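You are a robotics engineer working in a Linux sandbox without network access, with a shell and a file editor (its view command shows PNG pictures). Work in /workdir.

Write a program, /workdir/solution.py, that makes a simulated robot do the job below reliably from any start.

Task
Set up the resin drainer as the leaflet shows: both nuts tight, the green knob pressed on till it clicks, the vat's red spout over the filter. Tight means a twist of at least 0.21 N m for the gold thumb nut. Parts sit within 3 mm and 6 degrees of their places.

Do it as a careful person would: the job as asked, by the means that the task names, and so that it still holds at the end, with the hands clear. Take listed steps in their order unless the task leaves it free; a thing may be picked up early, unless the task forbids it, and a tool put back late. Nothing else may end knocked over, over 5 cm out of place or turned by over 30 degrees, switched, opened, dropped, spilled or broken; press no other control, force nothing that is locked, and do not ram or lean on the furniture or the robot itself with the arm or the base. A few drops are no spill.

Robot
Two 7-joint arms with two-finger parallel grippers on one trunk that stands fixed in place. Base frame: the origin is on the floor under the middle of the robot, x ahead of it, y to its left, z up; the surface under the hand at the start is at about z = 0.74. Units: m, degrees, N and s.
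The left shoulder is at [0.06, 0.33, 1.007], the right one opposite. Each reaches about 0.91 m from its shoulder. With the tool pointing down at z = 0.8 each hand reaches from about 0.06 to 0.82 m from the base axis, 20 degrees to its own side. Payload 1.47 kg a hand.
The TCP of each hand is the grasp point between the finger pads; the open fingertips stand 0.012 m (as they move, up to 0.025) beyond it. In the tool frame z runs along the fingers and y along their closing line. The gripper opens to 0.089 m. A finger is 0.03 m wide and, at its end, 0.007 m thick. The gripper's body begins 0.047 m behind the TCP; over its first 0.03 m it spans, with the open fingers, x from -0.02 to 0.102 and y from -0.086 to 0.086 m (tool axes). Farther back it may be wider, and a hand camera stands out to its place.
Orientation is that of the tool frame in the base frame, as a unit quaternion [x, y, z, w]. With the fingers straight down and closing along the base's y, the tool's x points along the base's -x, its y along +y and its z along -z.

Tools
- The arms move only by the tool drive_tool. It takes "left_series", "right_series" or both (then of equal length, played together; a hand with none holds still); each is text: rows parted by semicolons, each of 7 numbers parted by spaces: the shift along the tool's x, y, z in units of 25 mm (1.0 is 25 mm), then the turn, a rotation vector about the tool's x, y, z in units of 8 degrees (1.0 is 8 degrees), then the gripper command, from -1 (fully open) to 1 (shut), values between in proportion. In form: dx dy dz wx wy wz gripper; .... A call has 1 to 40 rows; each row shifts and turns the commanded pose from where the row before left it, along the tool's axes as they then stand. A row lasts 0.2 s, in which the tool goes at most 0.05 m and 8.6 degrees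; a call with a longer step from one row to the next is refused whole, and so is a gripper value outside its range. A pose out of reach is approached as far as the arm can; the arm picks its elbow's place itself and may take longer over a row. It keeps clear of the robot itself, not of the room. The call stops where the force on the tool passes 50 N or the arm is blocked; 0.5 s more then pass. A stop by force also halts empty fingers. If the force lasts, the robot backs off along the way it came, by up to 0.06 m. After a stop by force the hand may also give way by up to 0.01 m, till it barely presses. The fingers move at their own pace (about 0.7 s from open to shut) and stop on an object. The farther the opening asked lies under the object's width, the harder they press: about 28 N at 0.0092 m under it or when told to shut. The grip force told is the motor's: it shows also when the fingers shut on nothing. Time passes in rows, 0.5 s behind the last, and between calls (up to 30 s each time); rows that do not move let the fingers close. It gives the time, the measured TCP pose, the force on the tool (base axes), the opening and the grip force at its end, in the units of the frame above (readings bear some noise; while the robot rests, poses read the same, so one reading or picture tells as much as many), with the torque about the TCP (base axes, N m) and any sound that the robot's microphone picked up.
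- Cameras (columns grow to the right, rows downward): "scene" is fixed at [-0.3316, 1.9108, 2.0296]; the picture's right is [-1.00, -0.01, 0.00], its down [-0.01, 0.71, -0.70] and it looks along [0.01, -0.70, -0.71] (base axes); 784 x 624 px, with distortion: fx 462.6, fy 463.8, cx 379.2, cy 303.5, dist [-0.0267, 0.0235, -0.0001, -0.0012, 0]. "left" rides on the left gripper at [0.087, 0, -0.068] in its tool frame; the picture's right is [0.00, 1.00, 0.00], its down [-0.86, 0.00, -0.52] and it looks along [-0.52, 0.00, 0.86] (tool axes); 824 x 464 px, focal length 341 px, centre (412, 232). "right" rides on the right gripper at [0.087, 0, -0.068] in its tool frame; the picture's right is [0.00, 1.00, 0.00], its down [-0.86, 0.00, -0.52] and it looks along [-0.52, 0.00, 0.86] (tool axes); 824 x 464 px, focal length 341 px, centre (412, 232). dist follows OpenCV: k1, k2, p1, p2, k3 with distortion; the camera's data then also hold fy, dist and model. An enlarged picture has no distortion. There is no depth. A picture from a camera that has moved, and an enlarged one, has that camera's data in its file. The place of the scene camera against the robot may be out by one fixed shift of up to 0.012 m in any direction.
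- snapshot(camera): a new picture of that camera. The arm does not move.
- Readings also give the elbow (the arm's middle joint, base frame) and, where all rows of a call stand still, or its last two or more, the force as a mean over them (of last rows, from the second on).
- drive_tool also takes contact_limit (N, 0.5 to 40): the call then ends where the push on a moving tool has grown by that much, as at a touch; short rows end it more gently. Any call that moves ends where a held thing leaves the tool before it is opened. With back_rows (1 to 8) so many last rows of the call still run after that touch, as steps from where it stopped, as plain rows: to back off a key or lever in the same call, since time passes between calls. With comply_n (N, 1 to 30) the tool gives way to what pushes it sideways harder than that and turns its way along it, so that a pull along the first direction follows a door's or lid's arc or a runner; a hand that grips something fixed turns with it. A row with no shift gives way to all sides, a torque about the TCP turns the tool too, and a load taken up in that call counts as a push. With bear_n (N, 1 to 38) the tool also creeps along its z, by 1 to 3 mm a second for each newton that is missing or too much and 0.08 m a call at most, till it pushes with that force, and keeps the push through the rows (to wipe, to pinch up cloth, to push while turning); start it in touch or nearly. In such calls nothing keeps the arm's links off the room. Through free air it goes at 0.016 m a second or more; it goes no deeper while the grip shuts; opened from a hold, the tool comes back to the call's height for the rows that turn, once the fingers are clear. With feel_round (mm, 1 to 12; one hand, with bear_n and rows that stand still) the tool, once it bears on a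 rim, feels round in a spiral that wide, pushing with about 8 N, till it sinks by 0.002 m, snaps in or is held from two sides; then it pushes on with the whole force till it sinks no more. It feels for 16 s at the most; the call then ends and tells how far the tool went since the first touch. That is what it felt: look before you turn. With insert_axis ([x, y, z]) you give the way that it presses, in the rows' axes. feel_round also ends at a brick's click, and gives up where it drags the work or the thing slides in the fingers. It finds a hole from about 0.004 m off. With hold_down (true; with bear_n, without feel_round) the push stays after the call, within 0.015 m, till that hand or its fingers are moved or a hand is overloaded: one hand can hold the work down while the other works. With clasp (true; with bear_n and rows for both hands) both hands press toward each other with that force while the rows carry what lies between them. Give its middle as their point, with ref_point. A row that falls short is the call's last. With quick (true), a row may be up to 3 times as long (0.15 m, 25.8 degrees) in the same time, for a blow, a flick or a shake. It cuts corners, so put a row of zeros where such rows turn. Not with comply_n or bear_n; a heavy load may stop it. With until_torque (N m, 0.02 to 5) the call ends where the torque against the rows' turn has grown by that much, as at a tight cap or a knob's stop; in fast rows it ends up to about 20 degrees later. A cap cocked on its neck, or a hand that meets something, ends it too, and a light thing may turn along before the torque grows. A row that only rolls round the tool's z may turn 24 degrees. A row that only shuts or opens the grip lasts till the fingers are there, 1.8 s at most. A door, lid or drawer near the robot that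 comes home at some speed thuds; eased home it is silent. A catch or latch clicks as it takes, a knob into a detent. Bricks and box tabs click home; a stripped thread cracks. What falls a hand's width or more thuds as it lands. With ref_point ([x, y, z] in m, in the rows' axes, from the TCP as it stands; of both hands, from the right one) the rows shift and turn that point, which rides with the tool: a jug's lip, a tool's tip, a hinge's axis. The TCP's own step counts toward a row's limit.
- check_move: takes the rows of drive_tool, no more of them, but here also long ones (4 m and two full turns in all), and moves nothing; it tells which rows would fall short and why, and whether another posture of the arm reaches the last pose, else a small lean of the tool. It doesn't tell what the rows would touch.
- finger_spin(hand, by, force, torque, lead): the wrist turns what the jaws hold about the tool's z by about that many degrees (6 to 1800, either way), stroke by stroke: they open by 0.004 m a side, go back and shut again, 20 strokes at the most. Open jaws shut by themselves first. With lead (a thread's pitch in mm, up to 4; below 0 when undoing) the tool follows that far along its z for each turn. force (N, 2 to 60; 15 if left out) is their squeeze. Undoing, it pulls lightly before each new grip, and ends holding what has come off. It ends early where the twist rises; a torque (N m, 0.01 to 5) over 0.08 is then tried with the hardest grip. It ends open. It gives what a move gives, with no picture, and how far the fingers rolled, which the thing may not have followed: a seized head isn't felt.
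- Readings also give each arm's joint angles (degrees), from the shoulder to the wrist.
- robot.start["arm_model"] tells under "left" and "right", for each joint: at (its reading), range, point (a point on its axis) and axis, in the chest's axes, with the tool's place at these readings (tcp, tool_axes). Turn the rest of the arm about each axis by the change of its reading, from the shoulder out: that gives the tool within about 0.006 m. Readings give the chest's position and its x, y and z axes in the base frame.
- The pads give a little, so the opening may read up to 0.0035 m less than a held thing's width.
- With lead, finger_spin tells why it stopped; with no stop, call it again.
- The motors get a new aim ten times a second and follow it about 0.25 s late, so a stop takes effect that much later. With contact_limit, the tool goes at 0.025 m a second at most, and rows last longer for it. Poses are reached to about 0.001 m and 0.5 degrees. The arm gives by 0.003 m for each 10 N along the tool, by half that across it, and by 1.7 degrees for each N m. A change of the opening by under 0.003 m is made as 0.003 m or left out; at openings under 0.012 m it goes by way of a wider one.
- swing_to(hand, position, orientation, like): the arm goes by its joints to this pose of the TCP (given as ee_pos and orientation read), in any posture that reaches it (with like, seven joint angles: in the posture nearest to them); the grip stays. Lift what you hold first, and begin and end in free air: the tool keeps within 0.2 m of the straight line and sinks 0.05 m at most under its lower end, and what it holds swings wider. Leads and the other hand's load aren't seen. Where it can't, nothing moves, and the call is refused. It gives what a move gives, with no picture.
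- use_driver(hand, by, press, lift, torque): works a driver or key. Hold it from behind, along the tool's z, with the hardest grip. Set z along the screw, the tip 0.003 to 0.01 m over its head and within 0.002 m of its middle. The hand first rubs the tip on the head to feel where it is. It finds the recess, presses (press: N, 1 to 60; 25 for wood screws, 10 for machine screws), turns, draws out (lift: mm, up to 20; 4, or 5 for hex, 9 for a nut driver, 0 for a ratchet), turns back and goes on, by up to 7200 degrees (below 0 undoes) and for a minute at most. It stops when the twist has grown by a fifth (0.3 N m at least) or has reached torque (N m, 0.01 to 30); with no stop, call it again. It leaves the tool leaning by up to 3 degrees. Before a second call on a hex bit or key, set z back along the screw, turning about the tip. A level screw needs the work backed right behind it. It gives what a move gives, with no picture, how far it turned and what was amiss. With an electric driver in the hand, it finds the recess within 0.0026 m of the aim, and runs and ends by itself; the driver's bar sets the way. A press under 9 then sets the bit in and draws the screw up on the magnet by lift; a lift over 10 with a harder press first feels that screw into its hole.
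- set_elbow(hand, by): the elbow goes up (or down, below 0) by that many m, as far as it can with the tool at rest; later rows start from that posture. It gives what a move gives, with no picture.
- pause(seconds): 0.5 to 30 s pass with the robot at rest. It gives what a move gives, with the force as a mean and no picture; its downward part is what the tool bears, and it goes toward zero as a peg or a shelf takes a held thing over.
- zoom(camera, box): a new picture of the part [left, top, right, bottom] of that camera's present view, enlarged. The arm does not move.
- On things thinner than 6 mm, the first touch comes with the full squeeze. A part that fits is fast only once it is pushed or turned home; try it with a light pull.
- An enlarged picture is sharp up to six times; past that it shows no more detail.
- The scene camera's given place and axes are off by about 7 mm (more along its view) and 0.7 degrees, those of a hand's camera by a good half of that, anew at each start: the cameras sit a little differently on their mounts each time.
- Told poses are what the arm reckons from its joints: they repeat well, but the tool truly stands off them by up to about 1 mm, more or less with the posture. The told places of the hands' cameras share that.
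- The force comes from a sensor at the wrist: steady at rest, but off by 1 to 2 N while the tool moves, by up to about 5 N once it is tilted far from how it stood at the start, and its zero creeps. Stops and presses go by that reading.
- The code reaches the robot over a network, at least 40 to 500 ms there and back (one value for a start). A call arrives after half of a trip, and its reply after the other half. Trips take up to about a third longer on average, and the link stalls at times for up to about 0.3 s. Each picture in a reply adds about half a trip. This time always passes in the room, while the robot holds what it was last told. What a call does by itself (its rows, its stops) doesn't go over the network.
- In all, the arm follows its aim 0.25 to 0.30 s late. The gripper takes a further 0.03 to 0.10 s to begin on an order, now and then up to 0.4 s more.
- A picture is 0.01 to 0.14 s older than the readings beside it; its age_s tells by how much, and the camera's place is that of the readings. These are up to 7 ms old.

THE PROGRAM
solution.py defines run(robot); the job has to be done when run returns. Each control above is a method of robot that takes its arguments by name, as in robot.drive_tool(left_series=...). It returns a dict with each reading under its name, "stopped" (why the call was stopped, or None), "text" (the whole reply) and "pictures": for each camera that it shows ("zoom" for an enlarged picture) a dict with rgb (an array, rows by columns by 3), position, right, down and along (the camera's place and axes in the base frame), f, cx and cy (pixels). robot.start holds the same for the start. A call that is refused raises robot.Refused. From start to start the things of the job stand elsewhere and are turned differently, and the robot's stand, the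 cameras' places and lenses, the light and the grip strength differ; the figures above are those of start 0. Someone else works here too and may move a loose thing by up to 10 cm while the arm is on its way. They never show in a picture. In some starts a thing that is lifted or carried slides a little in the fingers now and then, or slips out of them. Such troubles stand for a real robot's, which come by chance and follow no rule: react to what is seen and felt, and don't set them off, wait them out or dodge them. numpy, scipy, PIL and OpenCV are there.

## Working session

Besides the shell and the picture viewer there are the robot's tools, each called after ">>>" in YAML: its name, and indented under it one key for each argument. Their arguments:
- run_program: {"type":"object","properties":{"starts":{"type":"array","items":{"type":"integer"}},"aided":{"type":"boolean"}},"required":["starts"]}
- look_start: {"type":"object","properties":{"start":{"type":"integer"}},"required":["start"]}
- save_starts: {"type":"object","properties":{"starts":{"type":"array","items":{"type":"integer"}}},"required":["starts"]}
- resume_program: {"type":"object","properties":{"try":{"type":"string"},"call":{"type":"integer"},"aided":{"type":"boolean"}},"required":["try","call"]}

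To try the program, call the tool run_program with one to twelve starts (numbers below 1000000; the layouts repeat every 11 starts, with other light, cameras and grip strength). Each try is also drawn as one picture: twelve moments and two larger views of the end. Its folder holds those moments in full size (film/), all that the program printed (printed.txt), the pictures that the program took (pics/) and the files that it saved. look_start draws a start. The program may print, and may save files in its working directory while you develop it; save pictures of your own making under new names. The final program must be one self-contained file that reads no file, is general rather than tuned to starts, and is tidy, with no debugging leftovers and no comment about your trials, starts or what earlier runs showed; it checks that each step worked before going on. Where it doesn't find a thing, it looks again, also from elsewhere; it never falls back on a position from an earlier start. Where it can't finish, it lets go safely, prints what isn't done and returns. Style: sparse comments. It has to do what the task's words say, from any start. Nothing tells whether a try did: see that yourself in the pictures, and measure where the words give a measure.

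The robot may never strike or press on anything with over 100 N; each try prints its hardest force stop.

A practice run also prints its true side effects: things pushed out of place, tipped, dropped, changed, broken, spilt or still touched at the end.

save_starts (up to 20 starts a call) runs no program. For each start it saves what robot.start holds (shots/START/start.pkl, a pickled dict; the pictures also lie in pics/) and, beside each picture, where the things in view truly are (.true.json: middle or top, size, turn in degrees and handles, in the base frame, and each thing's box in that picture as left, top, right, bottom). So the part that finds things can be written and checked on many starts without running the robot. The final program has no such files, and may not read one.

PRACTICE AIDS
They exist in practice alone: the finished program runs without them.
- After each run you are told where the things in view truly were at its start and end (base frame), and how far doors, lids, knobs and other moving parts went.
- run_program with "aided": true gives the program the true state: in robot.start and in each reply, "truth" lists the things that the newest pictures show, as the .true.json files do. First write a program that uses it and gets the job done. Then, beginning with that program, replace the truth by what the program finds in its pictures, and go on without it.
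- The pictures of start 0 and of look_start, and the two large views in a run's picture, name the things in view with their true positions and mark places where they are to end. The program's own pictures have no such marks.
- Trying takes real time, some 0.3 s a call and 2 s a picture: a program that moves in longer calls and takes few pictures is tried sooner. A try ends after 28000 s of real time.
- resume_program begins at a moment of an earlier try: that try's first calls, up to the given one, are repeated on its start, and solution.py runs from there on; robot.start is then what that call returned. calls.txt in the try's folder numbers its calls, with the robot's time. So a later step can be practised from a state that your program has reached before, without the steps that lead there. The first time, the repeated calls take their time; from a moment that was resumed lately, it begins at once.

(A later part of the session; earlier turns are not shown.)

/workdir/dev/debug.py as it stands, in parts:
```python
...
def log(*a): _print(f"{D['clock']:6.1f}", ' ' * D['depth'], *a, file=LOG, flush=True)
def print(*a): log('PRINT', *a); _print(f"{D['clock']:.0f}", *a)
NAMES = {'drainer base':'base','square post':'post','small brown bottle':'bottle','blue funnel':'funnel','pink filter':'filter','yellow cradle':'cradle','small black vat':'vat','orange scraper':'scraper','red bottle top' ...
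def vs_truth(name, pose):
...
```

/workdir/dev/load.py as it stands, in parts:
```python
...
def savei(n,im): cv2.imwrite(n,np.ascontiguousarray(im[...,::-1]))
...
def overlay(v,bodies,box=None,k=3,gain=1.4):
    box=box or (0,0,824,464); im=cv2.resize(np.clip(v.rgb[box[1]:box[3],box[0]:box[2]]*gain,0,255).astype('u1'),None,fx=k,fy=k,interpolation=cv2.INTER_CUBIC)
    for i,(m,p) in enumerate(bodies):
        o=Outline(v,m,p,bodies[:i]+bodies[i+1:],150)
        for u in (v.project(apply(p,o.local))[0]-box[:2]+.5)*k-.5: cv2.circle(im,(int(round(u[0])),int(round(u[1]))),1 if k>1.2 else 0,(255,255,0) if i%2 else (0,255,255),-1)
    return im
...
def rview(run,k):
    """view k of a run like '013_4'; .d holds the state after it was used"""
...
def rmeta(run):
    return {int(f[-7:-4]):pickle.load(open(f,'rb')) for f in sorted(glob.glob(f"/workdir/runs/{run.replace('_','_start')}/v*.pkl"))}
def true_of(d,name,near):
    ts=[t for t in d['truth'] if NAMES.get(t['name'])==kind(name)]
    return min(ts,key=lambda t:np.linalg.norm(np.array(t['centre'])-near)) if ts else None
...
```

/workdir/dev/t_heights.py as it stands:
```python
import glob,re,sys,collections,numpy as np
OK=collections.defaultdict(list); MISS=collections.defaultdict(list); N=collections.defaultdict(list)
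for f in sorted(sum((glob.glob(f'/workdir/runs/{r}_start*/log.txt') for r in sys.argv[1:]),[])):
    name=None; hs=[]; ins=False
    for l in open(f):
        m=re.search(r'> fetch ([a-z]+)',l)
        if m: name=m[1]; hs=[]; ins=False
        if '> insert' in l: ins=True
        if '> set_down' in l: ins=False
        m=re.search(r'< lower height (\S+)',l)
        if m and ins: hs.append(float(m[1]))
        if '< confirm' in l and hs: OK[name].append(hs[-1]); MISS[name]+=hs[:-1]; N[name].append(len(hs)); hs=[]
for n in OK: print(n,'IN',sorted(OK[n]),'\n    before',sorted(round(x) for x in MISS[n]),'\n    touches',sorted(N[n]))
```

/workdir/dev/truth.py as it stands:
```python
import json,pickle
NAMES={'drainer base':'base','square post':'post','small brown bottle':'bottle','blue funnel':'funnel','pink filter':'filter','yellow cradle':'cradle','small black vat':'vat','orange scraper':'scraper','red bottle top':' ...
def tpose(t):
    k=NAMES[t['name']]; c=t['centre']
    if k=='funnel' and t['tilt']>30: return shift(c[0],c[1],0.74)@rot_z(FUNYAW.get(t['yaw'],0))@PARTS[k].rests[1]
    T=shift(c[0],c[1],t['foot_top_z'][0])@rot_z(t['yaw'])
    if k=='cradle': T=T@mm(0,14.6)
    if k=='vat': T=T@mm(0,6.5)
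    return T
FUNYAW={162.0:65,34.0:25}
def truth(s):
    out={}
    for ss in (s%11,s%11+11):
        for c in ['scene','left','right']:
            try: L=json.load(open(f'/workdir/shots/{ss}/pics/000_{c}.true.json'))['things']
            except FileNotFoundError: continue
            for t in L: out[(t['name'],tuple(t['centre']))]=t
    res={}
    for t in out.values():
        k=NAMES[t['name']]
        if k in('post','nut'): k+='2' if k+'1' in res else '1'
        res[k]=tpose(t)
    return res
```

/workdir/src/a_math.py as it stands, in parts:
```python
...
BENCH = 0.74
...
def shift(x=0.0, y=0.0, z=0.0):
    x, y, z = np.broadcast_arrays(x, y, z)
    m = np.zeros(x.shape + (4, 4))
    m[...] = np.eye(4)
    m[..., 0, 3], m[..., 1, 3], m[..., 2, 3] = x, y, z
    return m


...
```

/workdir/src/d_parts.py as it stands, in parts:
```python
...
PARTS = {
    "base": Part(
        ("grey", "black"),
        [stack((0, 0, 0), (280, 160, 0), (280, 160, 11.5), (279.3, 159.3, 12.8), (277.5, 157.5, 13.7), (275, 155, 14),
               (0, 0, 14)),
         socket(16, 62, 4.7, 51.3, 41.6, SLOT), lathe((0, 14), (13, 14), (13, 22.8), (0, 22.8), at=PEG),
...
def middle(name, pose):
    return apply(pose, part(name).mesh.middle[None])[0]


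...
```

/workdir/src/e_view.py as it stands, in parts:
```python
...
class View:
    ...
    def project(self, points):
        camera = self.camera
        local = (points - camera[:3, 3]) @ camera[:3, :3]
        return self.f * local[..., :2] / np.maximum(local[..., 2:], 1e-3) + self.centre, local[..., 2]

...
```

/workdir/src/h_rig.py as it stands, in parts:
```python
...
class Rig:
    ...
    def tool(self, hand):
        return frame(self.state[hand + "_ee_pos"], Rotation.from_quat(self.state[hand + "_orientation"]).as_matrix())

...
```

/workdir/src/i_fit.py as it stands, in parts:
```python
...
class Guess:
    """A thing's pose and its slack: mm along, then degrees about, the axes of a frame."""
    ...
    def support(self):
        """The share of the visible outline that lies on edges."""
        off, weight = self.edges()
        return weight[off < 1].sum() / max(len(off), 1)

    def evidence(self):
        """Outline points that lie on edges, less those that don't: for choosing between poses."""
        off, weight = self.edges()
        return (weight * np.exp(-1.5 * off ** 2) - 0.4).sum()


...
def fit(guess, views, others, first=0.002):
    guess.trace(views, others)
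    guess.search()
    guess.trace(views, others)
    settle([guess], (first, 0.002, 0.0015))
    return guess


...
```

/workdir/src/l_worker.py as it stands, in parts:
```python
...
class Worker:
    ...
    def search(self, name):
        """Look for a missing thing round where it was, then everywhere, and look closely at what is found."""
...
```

View /tmp/m.png

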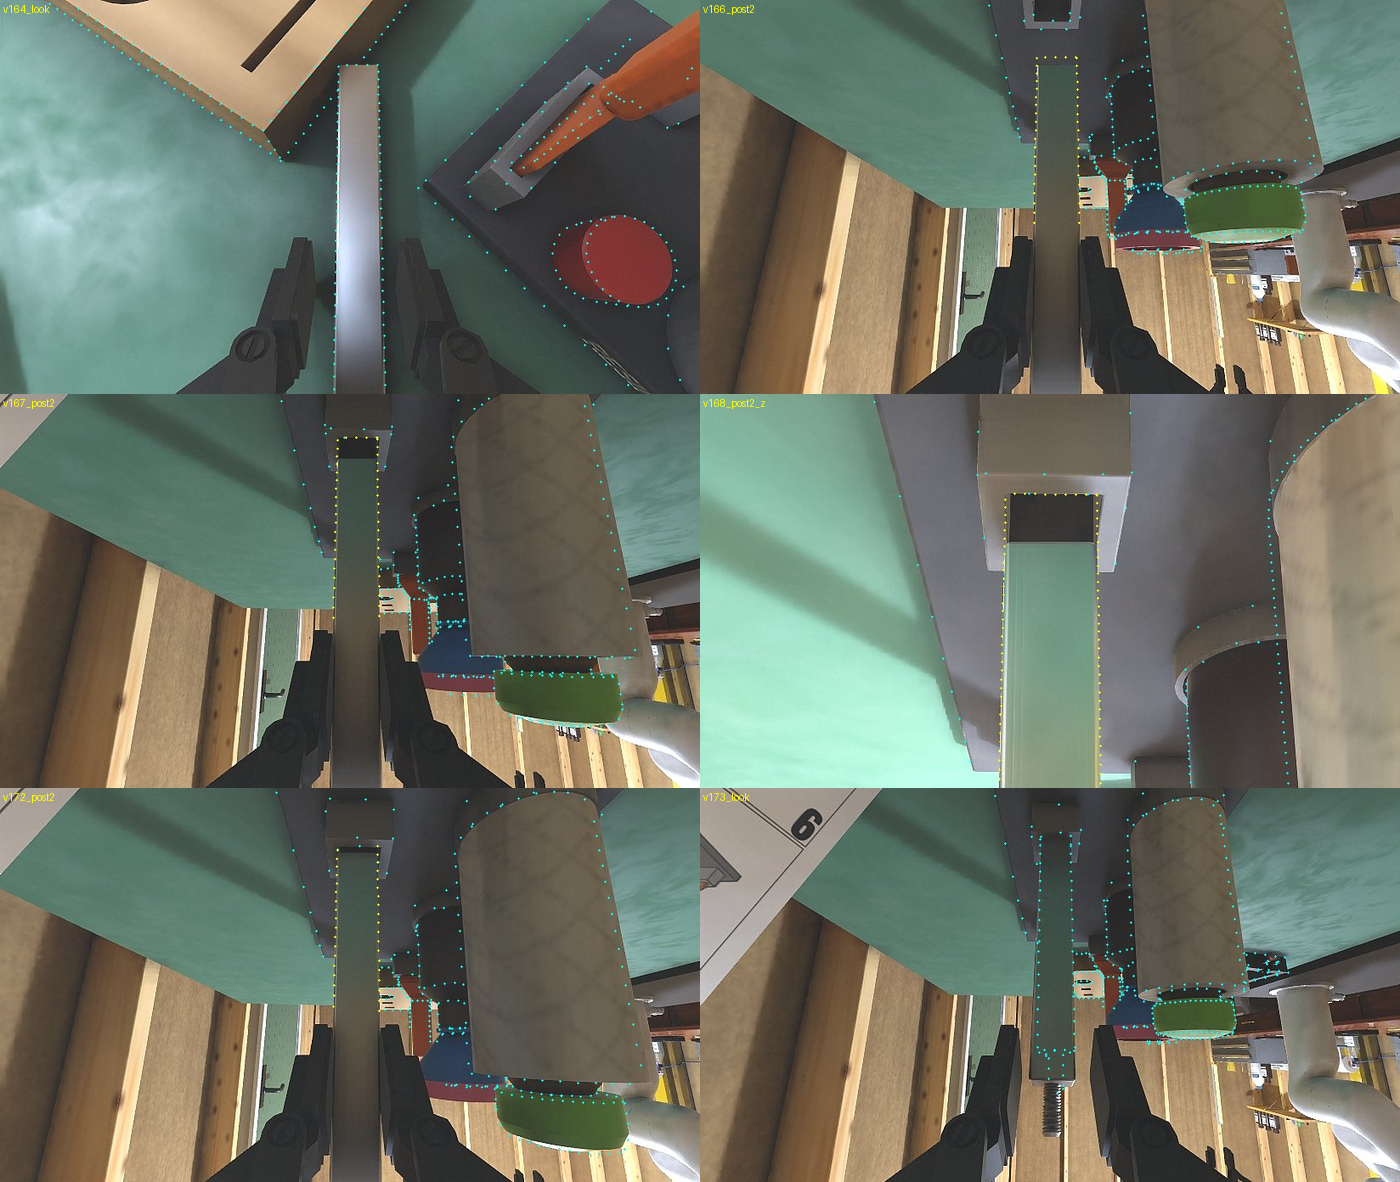

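```bash
cd /workdir && cat > /tmp/t.py <<'EOF'
import glob,re
for f in sorted(glob.glob('/workdir/runs/02[78]_*/log.txt')):
    on=False; out=[]
    for l in open(f):
        if '> fetch' in l:
            if out: print(f[14:25],' '.join(out)[:200])
            on='fetch roll' in l; out=[l.split()[5]] if on else []; last=None
        m=re.search(r' w ([\d.]+) ([\d.]+)',l)
        if on and m and float(m[2])>2:
            s=f"{float(m[1]):.0f}/{float(m[2]):.0f}"
            if last is None or abs(float(m[1])-last)>0.9: out.append(s); last=float(m[1])
        if on and 'SLID' in l: out.append('S')
        if on and '< lower' in l and out[-1][0]!='L': out.append('L'+l.split()[4])
EOF
python3 /tmp/t.py; cat dev/t_held.py
```

```text
027_start38 g2(-15) 53/12 58/28 L-0.3 S
027_start39 g6(-45) 54/13
027_start40 g4(-30) 52/12 S S 56/28 L2.1 S
027_start42 g2(-15) 54/13
027_start42 g4(-30) 54/13 58/28 L-0.6 S
027_start43 g4(-30) 53/15 57/26 L0.2 S
028_start41 g7(-55)
028_start41 g18(-45) 53/11 57/19 L0.1 S L127.3 56/16 L69.6 S
028_start41 g3(30) 54/11 58/20 L-0.3 S S L116.0
028_start43 g4(-30) 53/14 57/26 L0.6 S
028_start45 g0(0) 53/13
028_start45 g0(0) 52/11 56/28 L-0.4 S
028_start46 g6(-45) 53/11 57/20 L0.2 S L135.0 S L122.3
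028_start46 g0(0) 52/10 56/20 L-0.1 S
028_start47 g0(0) 53/13 57/24 L0.1 S
exec(open('/workdir/dev/load.py').read())
import copy, collections
np.set_printoptions(precision=1)
if '-nc' in sys.argv: BRIGHT=()
rng=np.random.default_rng(1)
def moved(v,tool):
    w=copy.copy(v); c=tool@inverse(v.tool); w.told=c@v.told; w.tool=tool; w.screens=[(m,c@p) for m,p in v.screens]; w.arm=v.arm[:0]; return w
EV=[]; _ev=Guess.evidence
def ev(self): r=_ev(self); EV.append(round(r)); return r
Guess.evidence=ev
R=collections.defaultdict(lambda: dict(n=0,false=[],jump=[],rec=[],bad=[],sup=[]))
only=[a for a in sys.argv[1:] if a[0].isalpha()]
for run in [a for a in sys.argv[1:] if a[0].isdigit()]:
    h=None; M=rmeta(run)
    for k,d in M.items():
        if not d['held']: h=None; continue
        n,p,g=d['held']
        if d['f']>360 or only and kind(n) not in only or (run=='024_18' and k>111): continue
        t=true_of(d,n,d['tool'][:3,3])
        if h is None or h.name!=n: h=Hold(n,d['hand'],None,d['gripped'],d['opening'],d['tool']@d['gripped'],None); cnt=0; prev=None
        cnt+=1
        c=t and apply(inverse(d['tool']),np.array([t['centre']]))[0]
        real=t is not None and np.linalg.norm(c-middle(n,h.pose))>0.008
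        if cnt>(9 if '-q' in sys.argv else 5) and not real: continue
        v=rview(run,k); views=[v]
        if k+1 in M and M[k+1]['f']>360: views.append(rview(run,k+1))
        w=Worker.__new__(Worker); w.world=World(); w.world.poses=d['poses']
        before=copy.copy(h); w.held=h; EV.clear(); w.fit_held(views); r=R[kind(n)]; r['n']+=1; r['sup'].append((0,0,0))
        e=(middle(n,h.pose)-c)*1000 if t else np.zeros(3)
        if h.gripped is not before.gripped or real: r['false'].append((run,k,'REAL' if real else '',((h.pose-before.pose)[:3,3]*1000).round().astype(int).tolist(),e.round().astype(int).tolist(),'was',((middle(n,before.pose)-c)*1000).round().astype(int).tolist() if t else '',(max(EV[:2]),max(EV[2:] or [0]))))
        elif cnt>2: r['jump'].append(np.linalg.norm((h.pose-before.pose)[:3,3])*1000)
        if cnt in (2,3) and not real and '-q' not in sys.argv:
            for i in range(2):
                s=rng.uniform(0.005,0.032); w.held=b=copy.copy(before); sl=shift(*-b.down*s); b.pose=sl@b.pose; b.gripped=sl@b.gripped; w.fit_held(views)
                e=np.linalg.norm((b.pose-h.pose)[:3,3])*1000; r['rec'].append(e)
                if e>3: r['bad'].append((run[4:],k,round(s*1000),round(e)))
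for n,r in R.items():
    print(f"{n:8s} n {r['n']:3d} jump {np.percentile(r['jump'] or [0],[50,90,100])} left {np.percentile(r['rec'] or [0],[50,90,100])} {len(r['bad'])}/{len(r['rec'])} {r['bad']}"+''.join(f'\n     {x}' for x in r['false']))
```

```bash
cd /workdir && cat > dev/t_confirm.py <<'EOF'
import glob,re,sys,collections,numpy as np
S=collections.defaultdict(list)
for f in sorted(sum((glob.glob(f'/workdir/runs/{r}_start*/log.txt') for r in sys.argv[1:]),[])):
    prev=''
    for l in open(f):
        m=re.search(r'< confirm ([a-z]+)\d? seat d\[(.*?)\]',l)
        if m:
            p=re.search(r'True \[([\d.]+)\].* tilt ([\d.]+)/(\d+)',prev); q=re.search(r'True \[([\d.]+)\]',prev); d=[float(x) for x in m[2].split()]
            S[m[1]].append((float(q[1]),float(p[2]) if p else 0,np.hypot(*d[:2]),d[2],f[14:25]))
        prev=l
for n,v in S.items():
    a=np.array([x[:4] for x in v]); print(f"{n:8s} n{len(v)} sup",np.sort(a[:,0])[:5],'lean',np.sort(a[:,1])[-4:],'xy',np.sort(a[:,2])[-4:].round(1),'z',np.sort(a[:,3])[[0,1,-2,-1]])
EOF
python3 dev/t_confirm.py 025 026 027 028; python3 dev/lg.py 028_43 1995 2185 | cut -c1-170;  python3 dev/lg.py 028_43 2040 2075 -a | cut -c1-170
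```

```text
cap      n26 sup [0.9  0.91 0.93 0.93 0.95] lean [2.9 2.9 2.9 3.1] xy [1.  1.  1.3 1.3] z [-0.9 -0.4  1.7  2.2]
scraper  n27 sup [0.84 0.9  0.9  0.92 0.93] lean [2.4 2.4 2.5 2.6] xy [2.4 2.7 2.7 2.7] z [-0.7 -0.3  2.4  2.5]
bottle   n25 sup [0.63 0.65 0.66 0.67 0.67] lean [0.3 0.4 0.4 0.5] xy [0.8 0.8 1.1 1.5] z [-1.3 -0.8  0.5  1.1]
spindle  n23 sup [0.59 0.63 0.64 0.67 0.69] lean [0.4 0.6 0.6 0.7] xy [0.9 0.9 0.9 1. ] z [-1.4 -1.   1.3  1.6]
funnel   n24 sup [0.75 0.84 0.84 0.85 0.89] lean [0.6 0.6 0.9 1.4] xy [1.9 2.  2.1 2.7] z [-1.  -0.9  1.4  1.7]
roll     n24 sup [0.9  0.9  0.92 0.94 0.94] lean [0.4 0.4 0.4 0.5] xy [1.7 2.  2.  2.8] z [0.5 0.7 2.2 2.7]
filter   n22 sup [0.9  0.9  0.92 0.93 0.93] lean [0.3 0.4 0.4 0.4] xy [0.6 0.7 3.2 3.5] z [-0.7 -0.4  0.9  1.5]
knob     n45 sup [0.52 0.66 0.69 0.7  0.72] lean [1.3 1.4 1.9 2.4] xy [1.6 1.7 1.7 3.3] z [-0.2 -0.   3.   3.3]
post     n44 sup [0.63 0.84 0.88 0.9  0.92] lean [1.5 1.6 1.7 3.2] xy [1.5 1.6 1.6 7.2] z [-3.4 -2.9  2.2  2.6]
cradle   n19 sup [0.8  0.8  0.81 0.81 0.81] lean [0.3 0.3 0.4 0.5] xy [1.9 2.  2.1 2.1] z [-0.2 -0.1  1.1  1.4]
nut      n74 sup [0.82 0.82 0.82 0.83 0.84] lean [1.3 1.3 1.5 1.5] xy [1.7 1.7 1.8 2.3] z [-0.8 -0.7  8.7  9.3]
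vat      n17 sup [0.81 0.85 0.85 0.85 0.85] lean [25.2 25.3 25.3 25.4] xy [0.8 1.  1.  1.1] z [-0.2  0.1  1.4  3.9]
1995.8 PRINT the nut does not get tight; trying again
1995.8 < wrench ('left' -15 np.float64(127.5))
2063.7 refit v262 cradle False [0.06] 328 tint 0.31 0.56 16 d[0. 0. 0.] 0.0deg T[-40. 89. -3.4] tilt 0.3/2 yaw -47.5
2063.7 faint v262 cradle tint 0.32 0.56 16
2063.7 refit v262 nut2 False [0.19] 108 tint 0.38 0.35 34 d[0. 0. 0.] 0.0deg T[-10.6 18.6 -4.8] tilt 0.1/178
2072.9 PRINT the fingers did not close properly on the nut; trying again
2072.9 > search ==== nut2
2090.3 < find nut2 0.56 [ 0.64 -0.02 0.91] on None ASKEW [0.21 0.19 0 0.64 0.64] T[-63.8 -17.2 -23.9] tilt 102.9/180 [2s]
2102.4 < find nut2 0.00 [3s]
2116.7 NOROUTE right [[1.0 -46.0 -9.0 121.0 -7.0 104.0 4.0] [-100.0 -70.0 48.0 106.0 42.0 132.0 136.0]] [37.73 40. ] [[0.2702174361721219 -0.40012674511449736 1.159833037
2116.7 PRINT there is no free route for the right arm
2137.1 < find nut2 0.81 [ 0.71 -0. 0.93] on None ASKEW [0.21 0.22 0 0.93 0.89] T[ 0.7 -2.1 -6.8] tilt 15.7/180 [8s]
2158.6 < find nut2 0.98 [ 0.7 -0. 0.93] on None ASKEW [0.07 0.24 0 1.07 1.06] T[-0.3 -0.4 -4.2] tilt 2.3/180
2158.6 PRINT SHOVE nut2 [704.71 -1.44 927.84]
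2165.4 < turn_round nut2 FLIP [37 32] T[ 2.2 4.2 -4.2] tilt 177.7/180
2165.4 PRINT the nut is not where it was; trying again
2165.4 > fetch nut2 r g19(45) 5.2+0.7=10.0 to [ 0.43 -0.17]
2179.7 refit v280 base False [0.0] 38 tint 0.00 1.00 1 d[0. 0. 0.] 0.0deg T[-58.3 89.2 -0.2] yaw -46.1
2179.7 GONE v280 filter tint 0.00 0.08 48
2179.7 GONE v280 knob tint 0.00 0.27 60
2179.7 faint v280 cradle tint 0.28 0.20 49
2181.5 PRINT the filter is not where it was; trying again
2181.5 > search ==== knob
2042.6 #1037 drive l 9 {'until_torque': 0.12} p [696.8 26.2 952.9] F [0.7 0.1 1.5] w 27.3 28.3 [8 54 32 45 -11 80 -70]
2042.6 < circle -127.6 False twist 0.017
2043.9 #1038 drive l 1 p [696.7 26.3 951.8] F [0.4 0.8 -0.3] w 37.6 0.1 q
2048.7 #1039 drive l 19 p [695.4 19.3 953.6] F [0.9 0.5 -0.1] w 37.6 0.1 q
2048.7 < circle 127.7 False twist 0.022
2048.7 refit v261 cradle True [0.91] 299 tint 0.79 0.00 10 d[-0.5 0.2 -0.1] 0.2deg T[-0. 1. 0.6] tilt 0.3/0 yaw 0.5
2048.7 refit v261 nut2 True [0.82] 131 tint 0.97 0.00 46 d[-0.5 -0.3 0.1] 0.0deg T[ 0.4 0.6 -3.8] tilt 0.1/180
2050.5 #1041 drive l 1 p [694.7 20.9 952.3] F [0.5 0.6 -0.2] w 37.2 0.1 q
2051.8 #1042 drive l 1 p [694.7 20.9 952.5] F [0.5 0.6 -0.3] w 27.5 27.7 q
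2054.8 #1043 drive l 10 {'until_torque': 0.12} p [694. 23.8 952.5] F [0.4 0.4 -0.1] w 27.5 27.2 [12 38 19 72 -10 57 -7]
2057.6 #1044 drive l 9 {'until_torque': 0.12} p [695.9 26.2 952.6] F [0.4 0.1 1.8] w 27.5 28.2 [7 54 32 45 -11 80 -70]
2057.6 < circle -127.5 False twist 0.029
2058.9 #1045 drive l 1 p [695.9 26.6 951.8] F [0.5 0.4 0.5] w 37.6 0.1 q
2063.7 #1046 drive l 19 p [689.3 9.2 958.6] F [-2.7 -10.0 4.9] w 39.2 4.5 q
2063.7 < circle 126.5 False twist -0.195
2063.7 refit v262 cradle False [0.06] 328 tint 0.31 0.56 16 d[0. 0. 0.] 0.0deg T[-40. 89. -3.4] tilt 0.3/2 yaw -47.5
2063.7 faint v262 cradle tint 0.32 0.56 16
2063.7 refit v262 nut2 False [0.19] 108 tint 0.38 0.35 34 d[0. 0. 0.] 0.0deg T[-10.6 18.6 -4.8] tilt 0.1/178
2066.1 #1048 drive l 4 p [692.3 13.3 959.2] F [-6.2 -16.6 10.4] w 40.5 7.7 q
2068.4 #1049 drive l 1 p [694. 15.3 963. ] F [-3.6 -15.6 14.9] w 14.7 17.0 q
2070.9 #1050 drive l 1 p [694.6 11.1 964.3] F [0.6 0.5 0.7] w 37.2 0.2 q
2072.9 #1051 drive l 5 p [686.6 27.8 994.9] F [0.8 0.3 -0.3] w 37.2 0.1 q
2072.9 PRINT the fingers did not close properly on the nut; trying again
2072.9 > search ==== nut2
2074.3 #1052 swing l p [ 670.7 34.6 1067. ] F [0.9 0.6 0.3] w 37.2 0.2 [29 38 2 50 -13 83 61]
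```

```bash
cd /workdir && ls runs/028_start43 | grep -v "^v[0-9]"; grep -h "not where it was" runs/02[3-8]_*/printed.txt | awk '{print $3}' | sort | uniq -c; cat > /tmp/t.py <<'EOF'
exec(open('/workdir/dev/load.py').read())
for f in sorted(glob.glob('/workdir/runs/02[3-8]_*')):
    run=f.split('/')[-1].replace('start',''); M=rmeta(run)
    for nm in ('drainer base','wooden parts block'):
        c=[np.array(t['centre']) for d in M.values() for t in d['truth'] if t['name']==nm]
        if c and np.linalg.norm(c[0]-c[-1])>0.003: print(run,nm,(c[-1]-c[0])*1000)
print(len(glob.glob('/workdir/runs/02[3-8]_*')))
EOF
python3 /tmp/t.py
```

```text
calls.txt
film
film.png
log.txt
noroute1.pkl
noroute2.pkl
noroute3.pkl
noroute4.pkl
pics
printed.txt
solution.py
      2 bottle
      7 cap
      2 cradle
      2 filter
      2 funnel
      8 knob
      5 nut
      1 post
      2 roll
      2 scraper
      8 vat
024_12 drainer base [ -9. 100.   0.]
024_12 wooden parts block [-7. 21.  0.]
028_43 drainer base [ 58. -88.   0.]
41
```

```bash
cd /workdir && cat > /tmp/t.py <<'EOF'
exec(open('/workdir/dev/load.py').read())
M=rmeta('024_12'); last=None
for k,d in M.items():
    for t in d['truth']:
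        if t['name']=='drainer base':
            c=np.array(t['centre'])
            if last is not None and np.linalg.norm(c-last)>0.002: print(k,d['call'],c,t['yaw'],d['held'] and d['held'][0],d['placed'])
            last=c
EOF
python3 /tmp/t.py; cat runs/024_start12/printed.txt | head; grep -H "not where it was" runs/02[3-8]_*/printed.txt | sed 's/runs\///;s/_start/_/;s/\/printed.txt:/ /;s/is not.*//;s/ the//' | tr '\n' ';'
```

```text
53 279 [ 0.645 -0.012  0.761] -78.0 scraper set()
376 the scraper does not go into its place; trying again
378 the cap is not where it was; trying again
383 the scraper met something as it was set down; trying again
388 the scraper met something as it was set down; trying again
394 the scraper met something as it was set down; trying again
398 the scraper met something as it was set down; trying again
403 the scraper met something as it was set down; trying again
408 the scraper met something as it was set down; trying again
413 the scraper met something as it was set down; trying again
418 the scraper met something as it was set down; trying again
024_12 378 cap ;024_14 114 bottle ;024_16 184 cap ;024_16 438 cap ;024_16 807 cap ;024_16 1292 vat ;024_16 1314 vat ;024_17 407 cap ;024_17 503 cradle ;024_17 1444 vat ;024_17 1472 vat ;024_17 1497 vat ;024_17 1522 vat ;024_17 1546 vat ;024_17 1569 vat ;024_18 486 post ;024_21 100 knob ;025_22 283 roll ;025_23 56 funnel ;025_23 282 funnel ;025_25 209 roll ;025_25 579 nut ;025_26 387 filter ;025_26 402 knob ;025_26 585 knob ;025_26 648 knob ;025_26 654 knob ;025_26 669 knob ;025_27 94 cap ;025_32 406 nut ;026_36 1399 knob ;026_36 1764 nut ;027_38 162 cap ;027_40 281 cradle ;027_42 88 scraper ;028_43 882 nut ;028_43 2165 nut ;028_43 2182 filter ;028_43 2905 knob ;028_45 267 bottle ;028_46 576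 scraper ;
```

```bash
cd /workdir && python3 dev/t_heights.py 025 026 027 028 | grep -A0 touches | cut -c1-200 | awk '{print $(NF-3),$(NF-2),$(NF-1),$NF}' | tr '\n' ';'; cat > /tmp/t.py <<'EOF'
exec(open('/workdir/dev/load.py').read())
ims=[]
for k in (164,165,166,168,169):
    v=rview('028_47',k); t=true_of(v.d,'nut',np.array([.75,-.42,.75]) if k<167 else v.tool[:3,3]); P=shift(*t['centre'][:2],BENCH)@PARTS['nut'].rests[2]
    g=fit(Guess('nut',P,(3,3,0,0,0,0)),[v],[]); u=fit(Guess('nut',shift(*t['centre'][:2],BENCH),(3,3,0,0,0,0)),[v],[])
    print(k,g.support(),g.evidence(),u.support(),u.evidence(),(middle('nut',u.pose)-t['centre'])*1000)
    c=v.project(np.array(t['centre']))[0].astype(int); b=(c[0]-40,c[1]-40,c[0]+40,c[1]+40)
    ims.append(np.vstack([overlay(v,[],b,4,1.0),overlay(v,[(PARTS['nut'].mesh,g.pose)],b,4,1.0)]))
savei('/tmp/m.png',np.hstack(ims))
EOF
python3 /tmp/t.py
```

```text
1, 1, 1, 4];164 0.9596602332473981 43.46980359494876 1.0 38.90751672406478 [-0.773 -2.018  0.25 ]
165 0.8907216504216194 35.74825371842068 0.8346378623622738 27.21143893260679 [-2.894 -1.35   0.25 ]
166 0.821802308857441 31.202383260902153 0.8350966666874132 26.079575947213247 [-1.824  1.974  0.25 ]
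168 0.9340968099800316 53.00262882802 0.8606566540041908 34.18470943214385 [-3.338  0.668  0.25 ]
169 0.951841459113952 63.9642181750541 0.751747554502426 25.598272441517025 [-4.843  0.736  0.25 ]awk: cmd. line:1: (FILENAME=- FNR=2) fatal: attempt to access field -2
```

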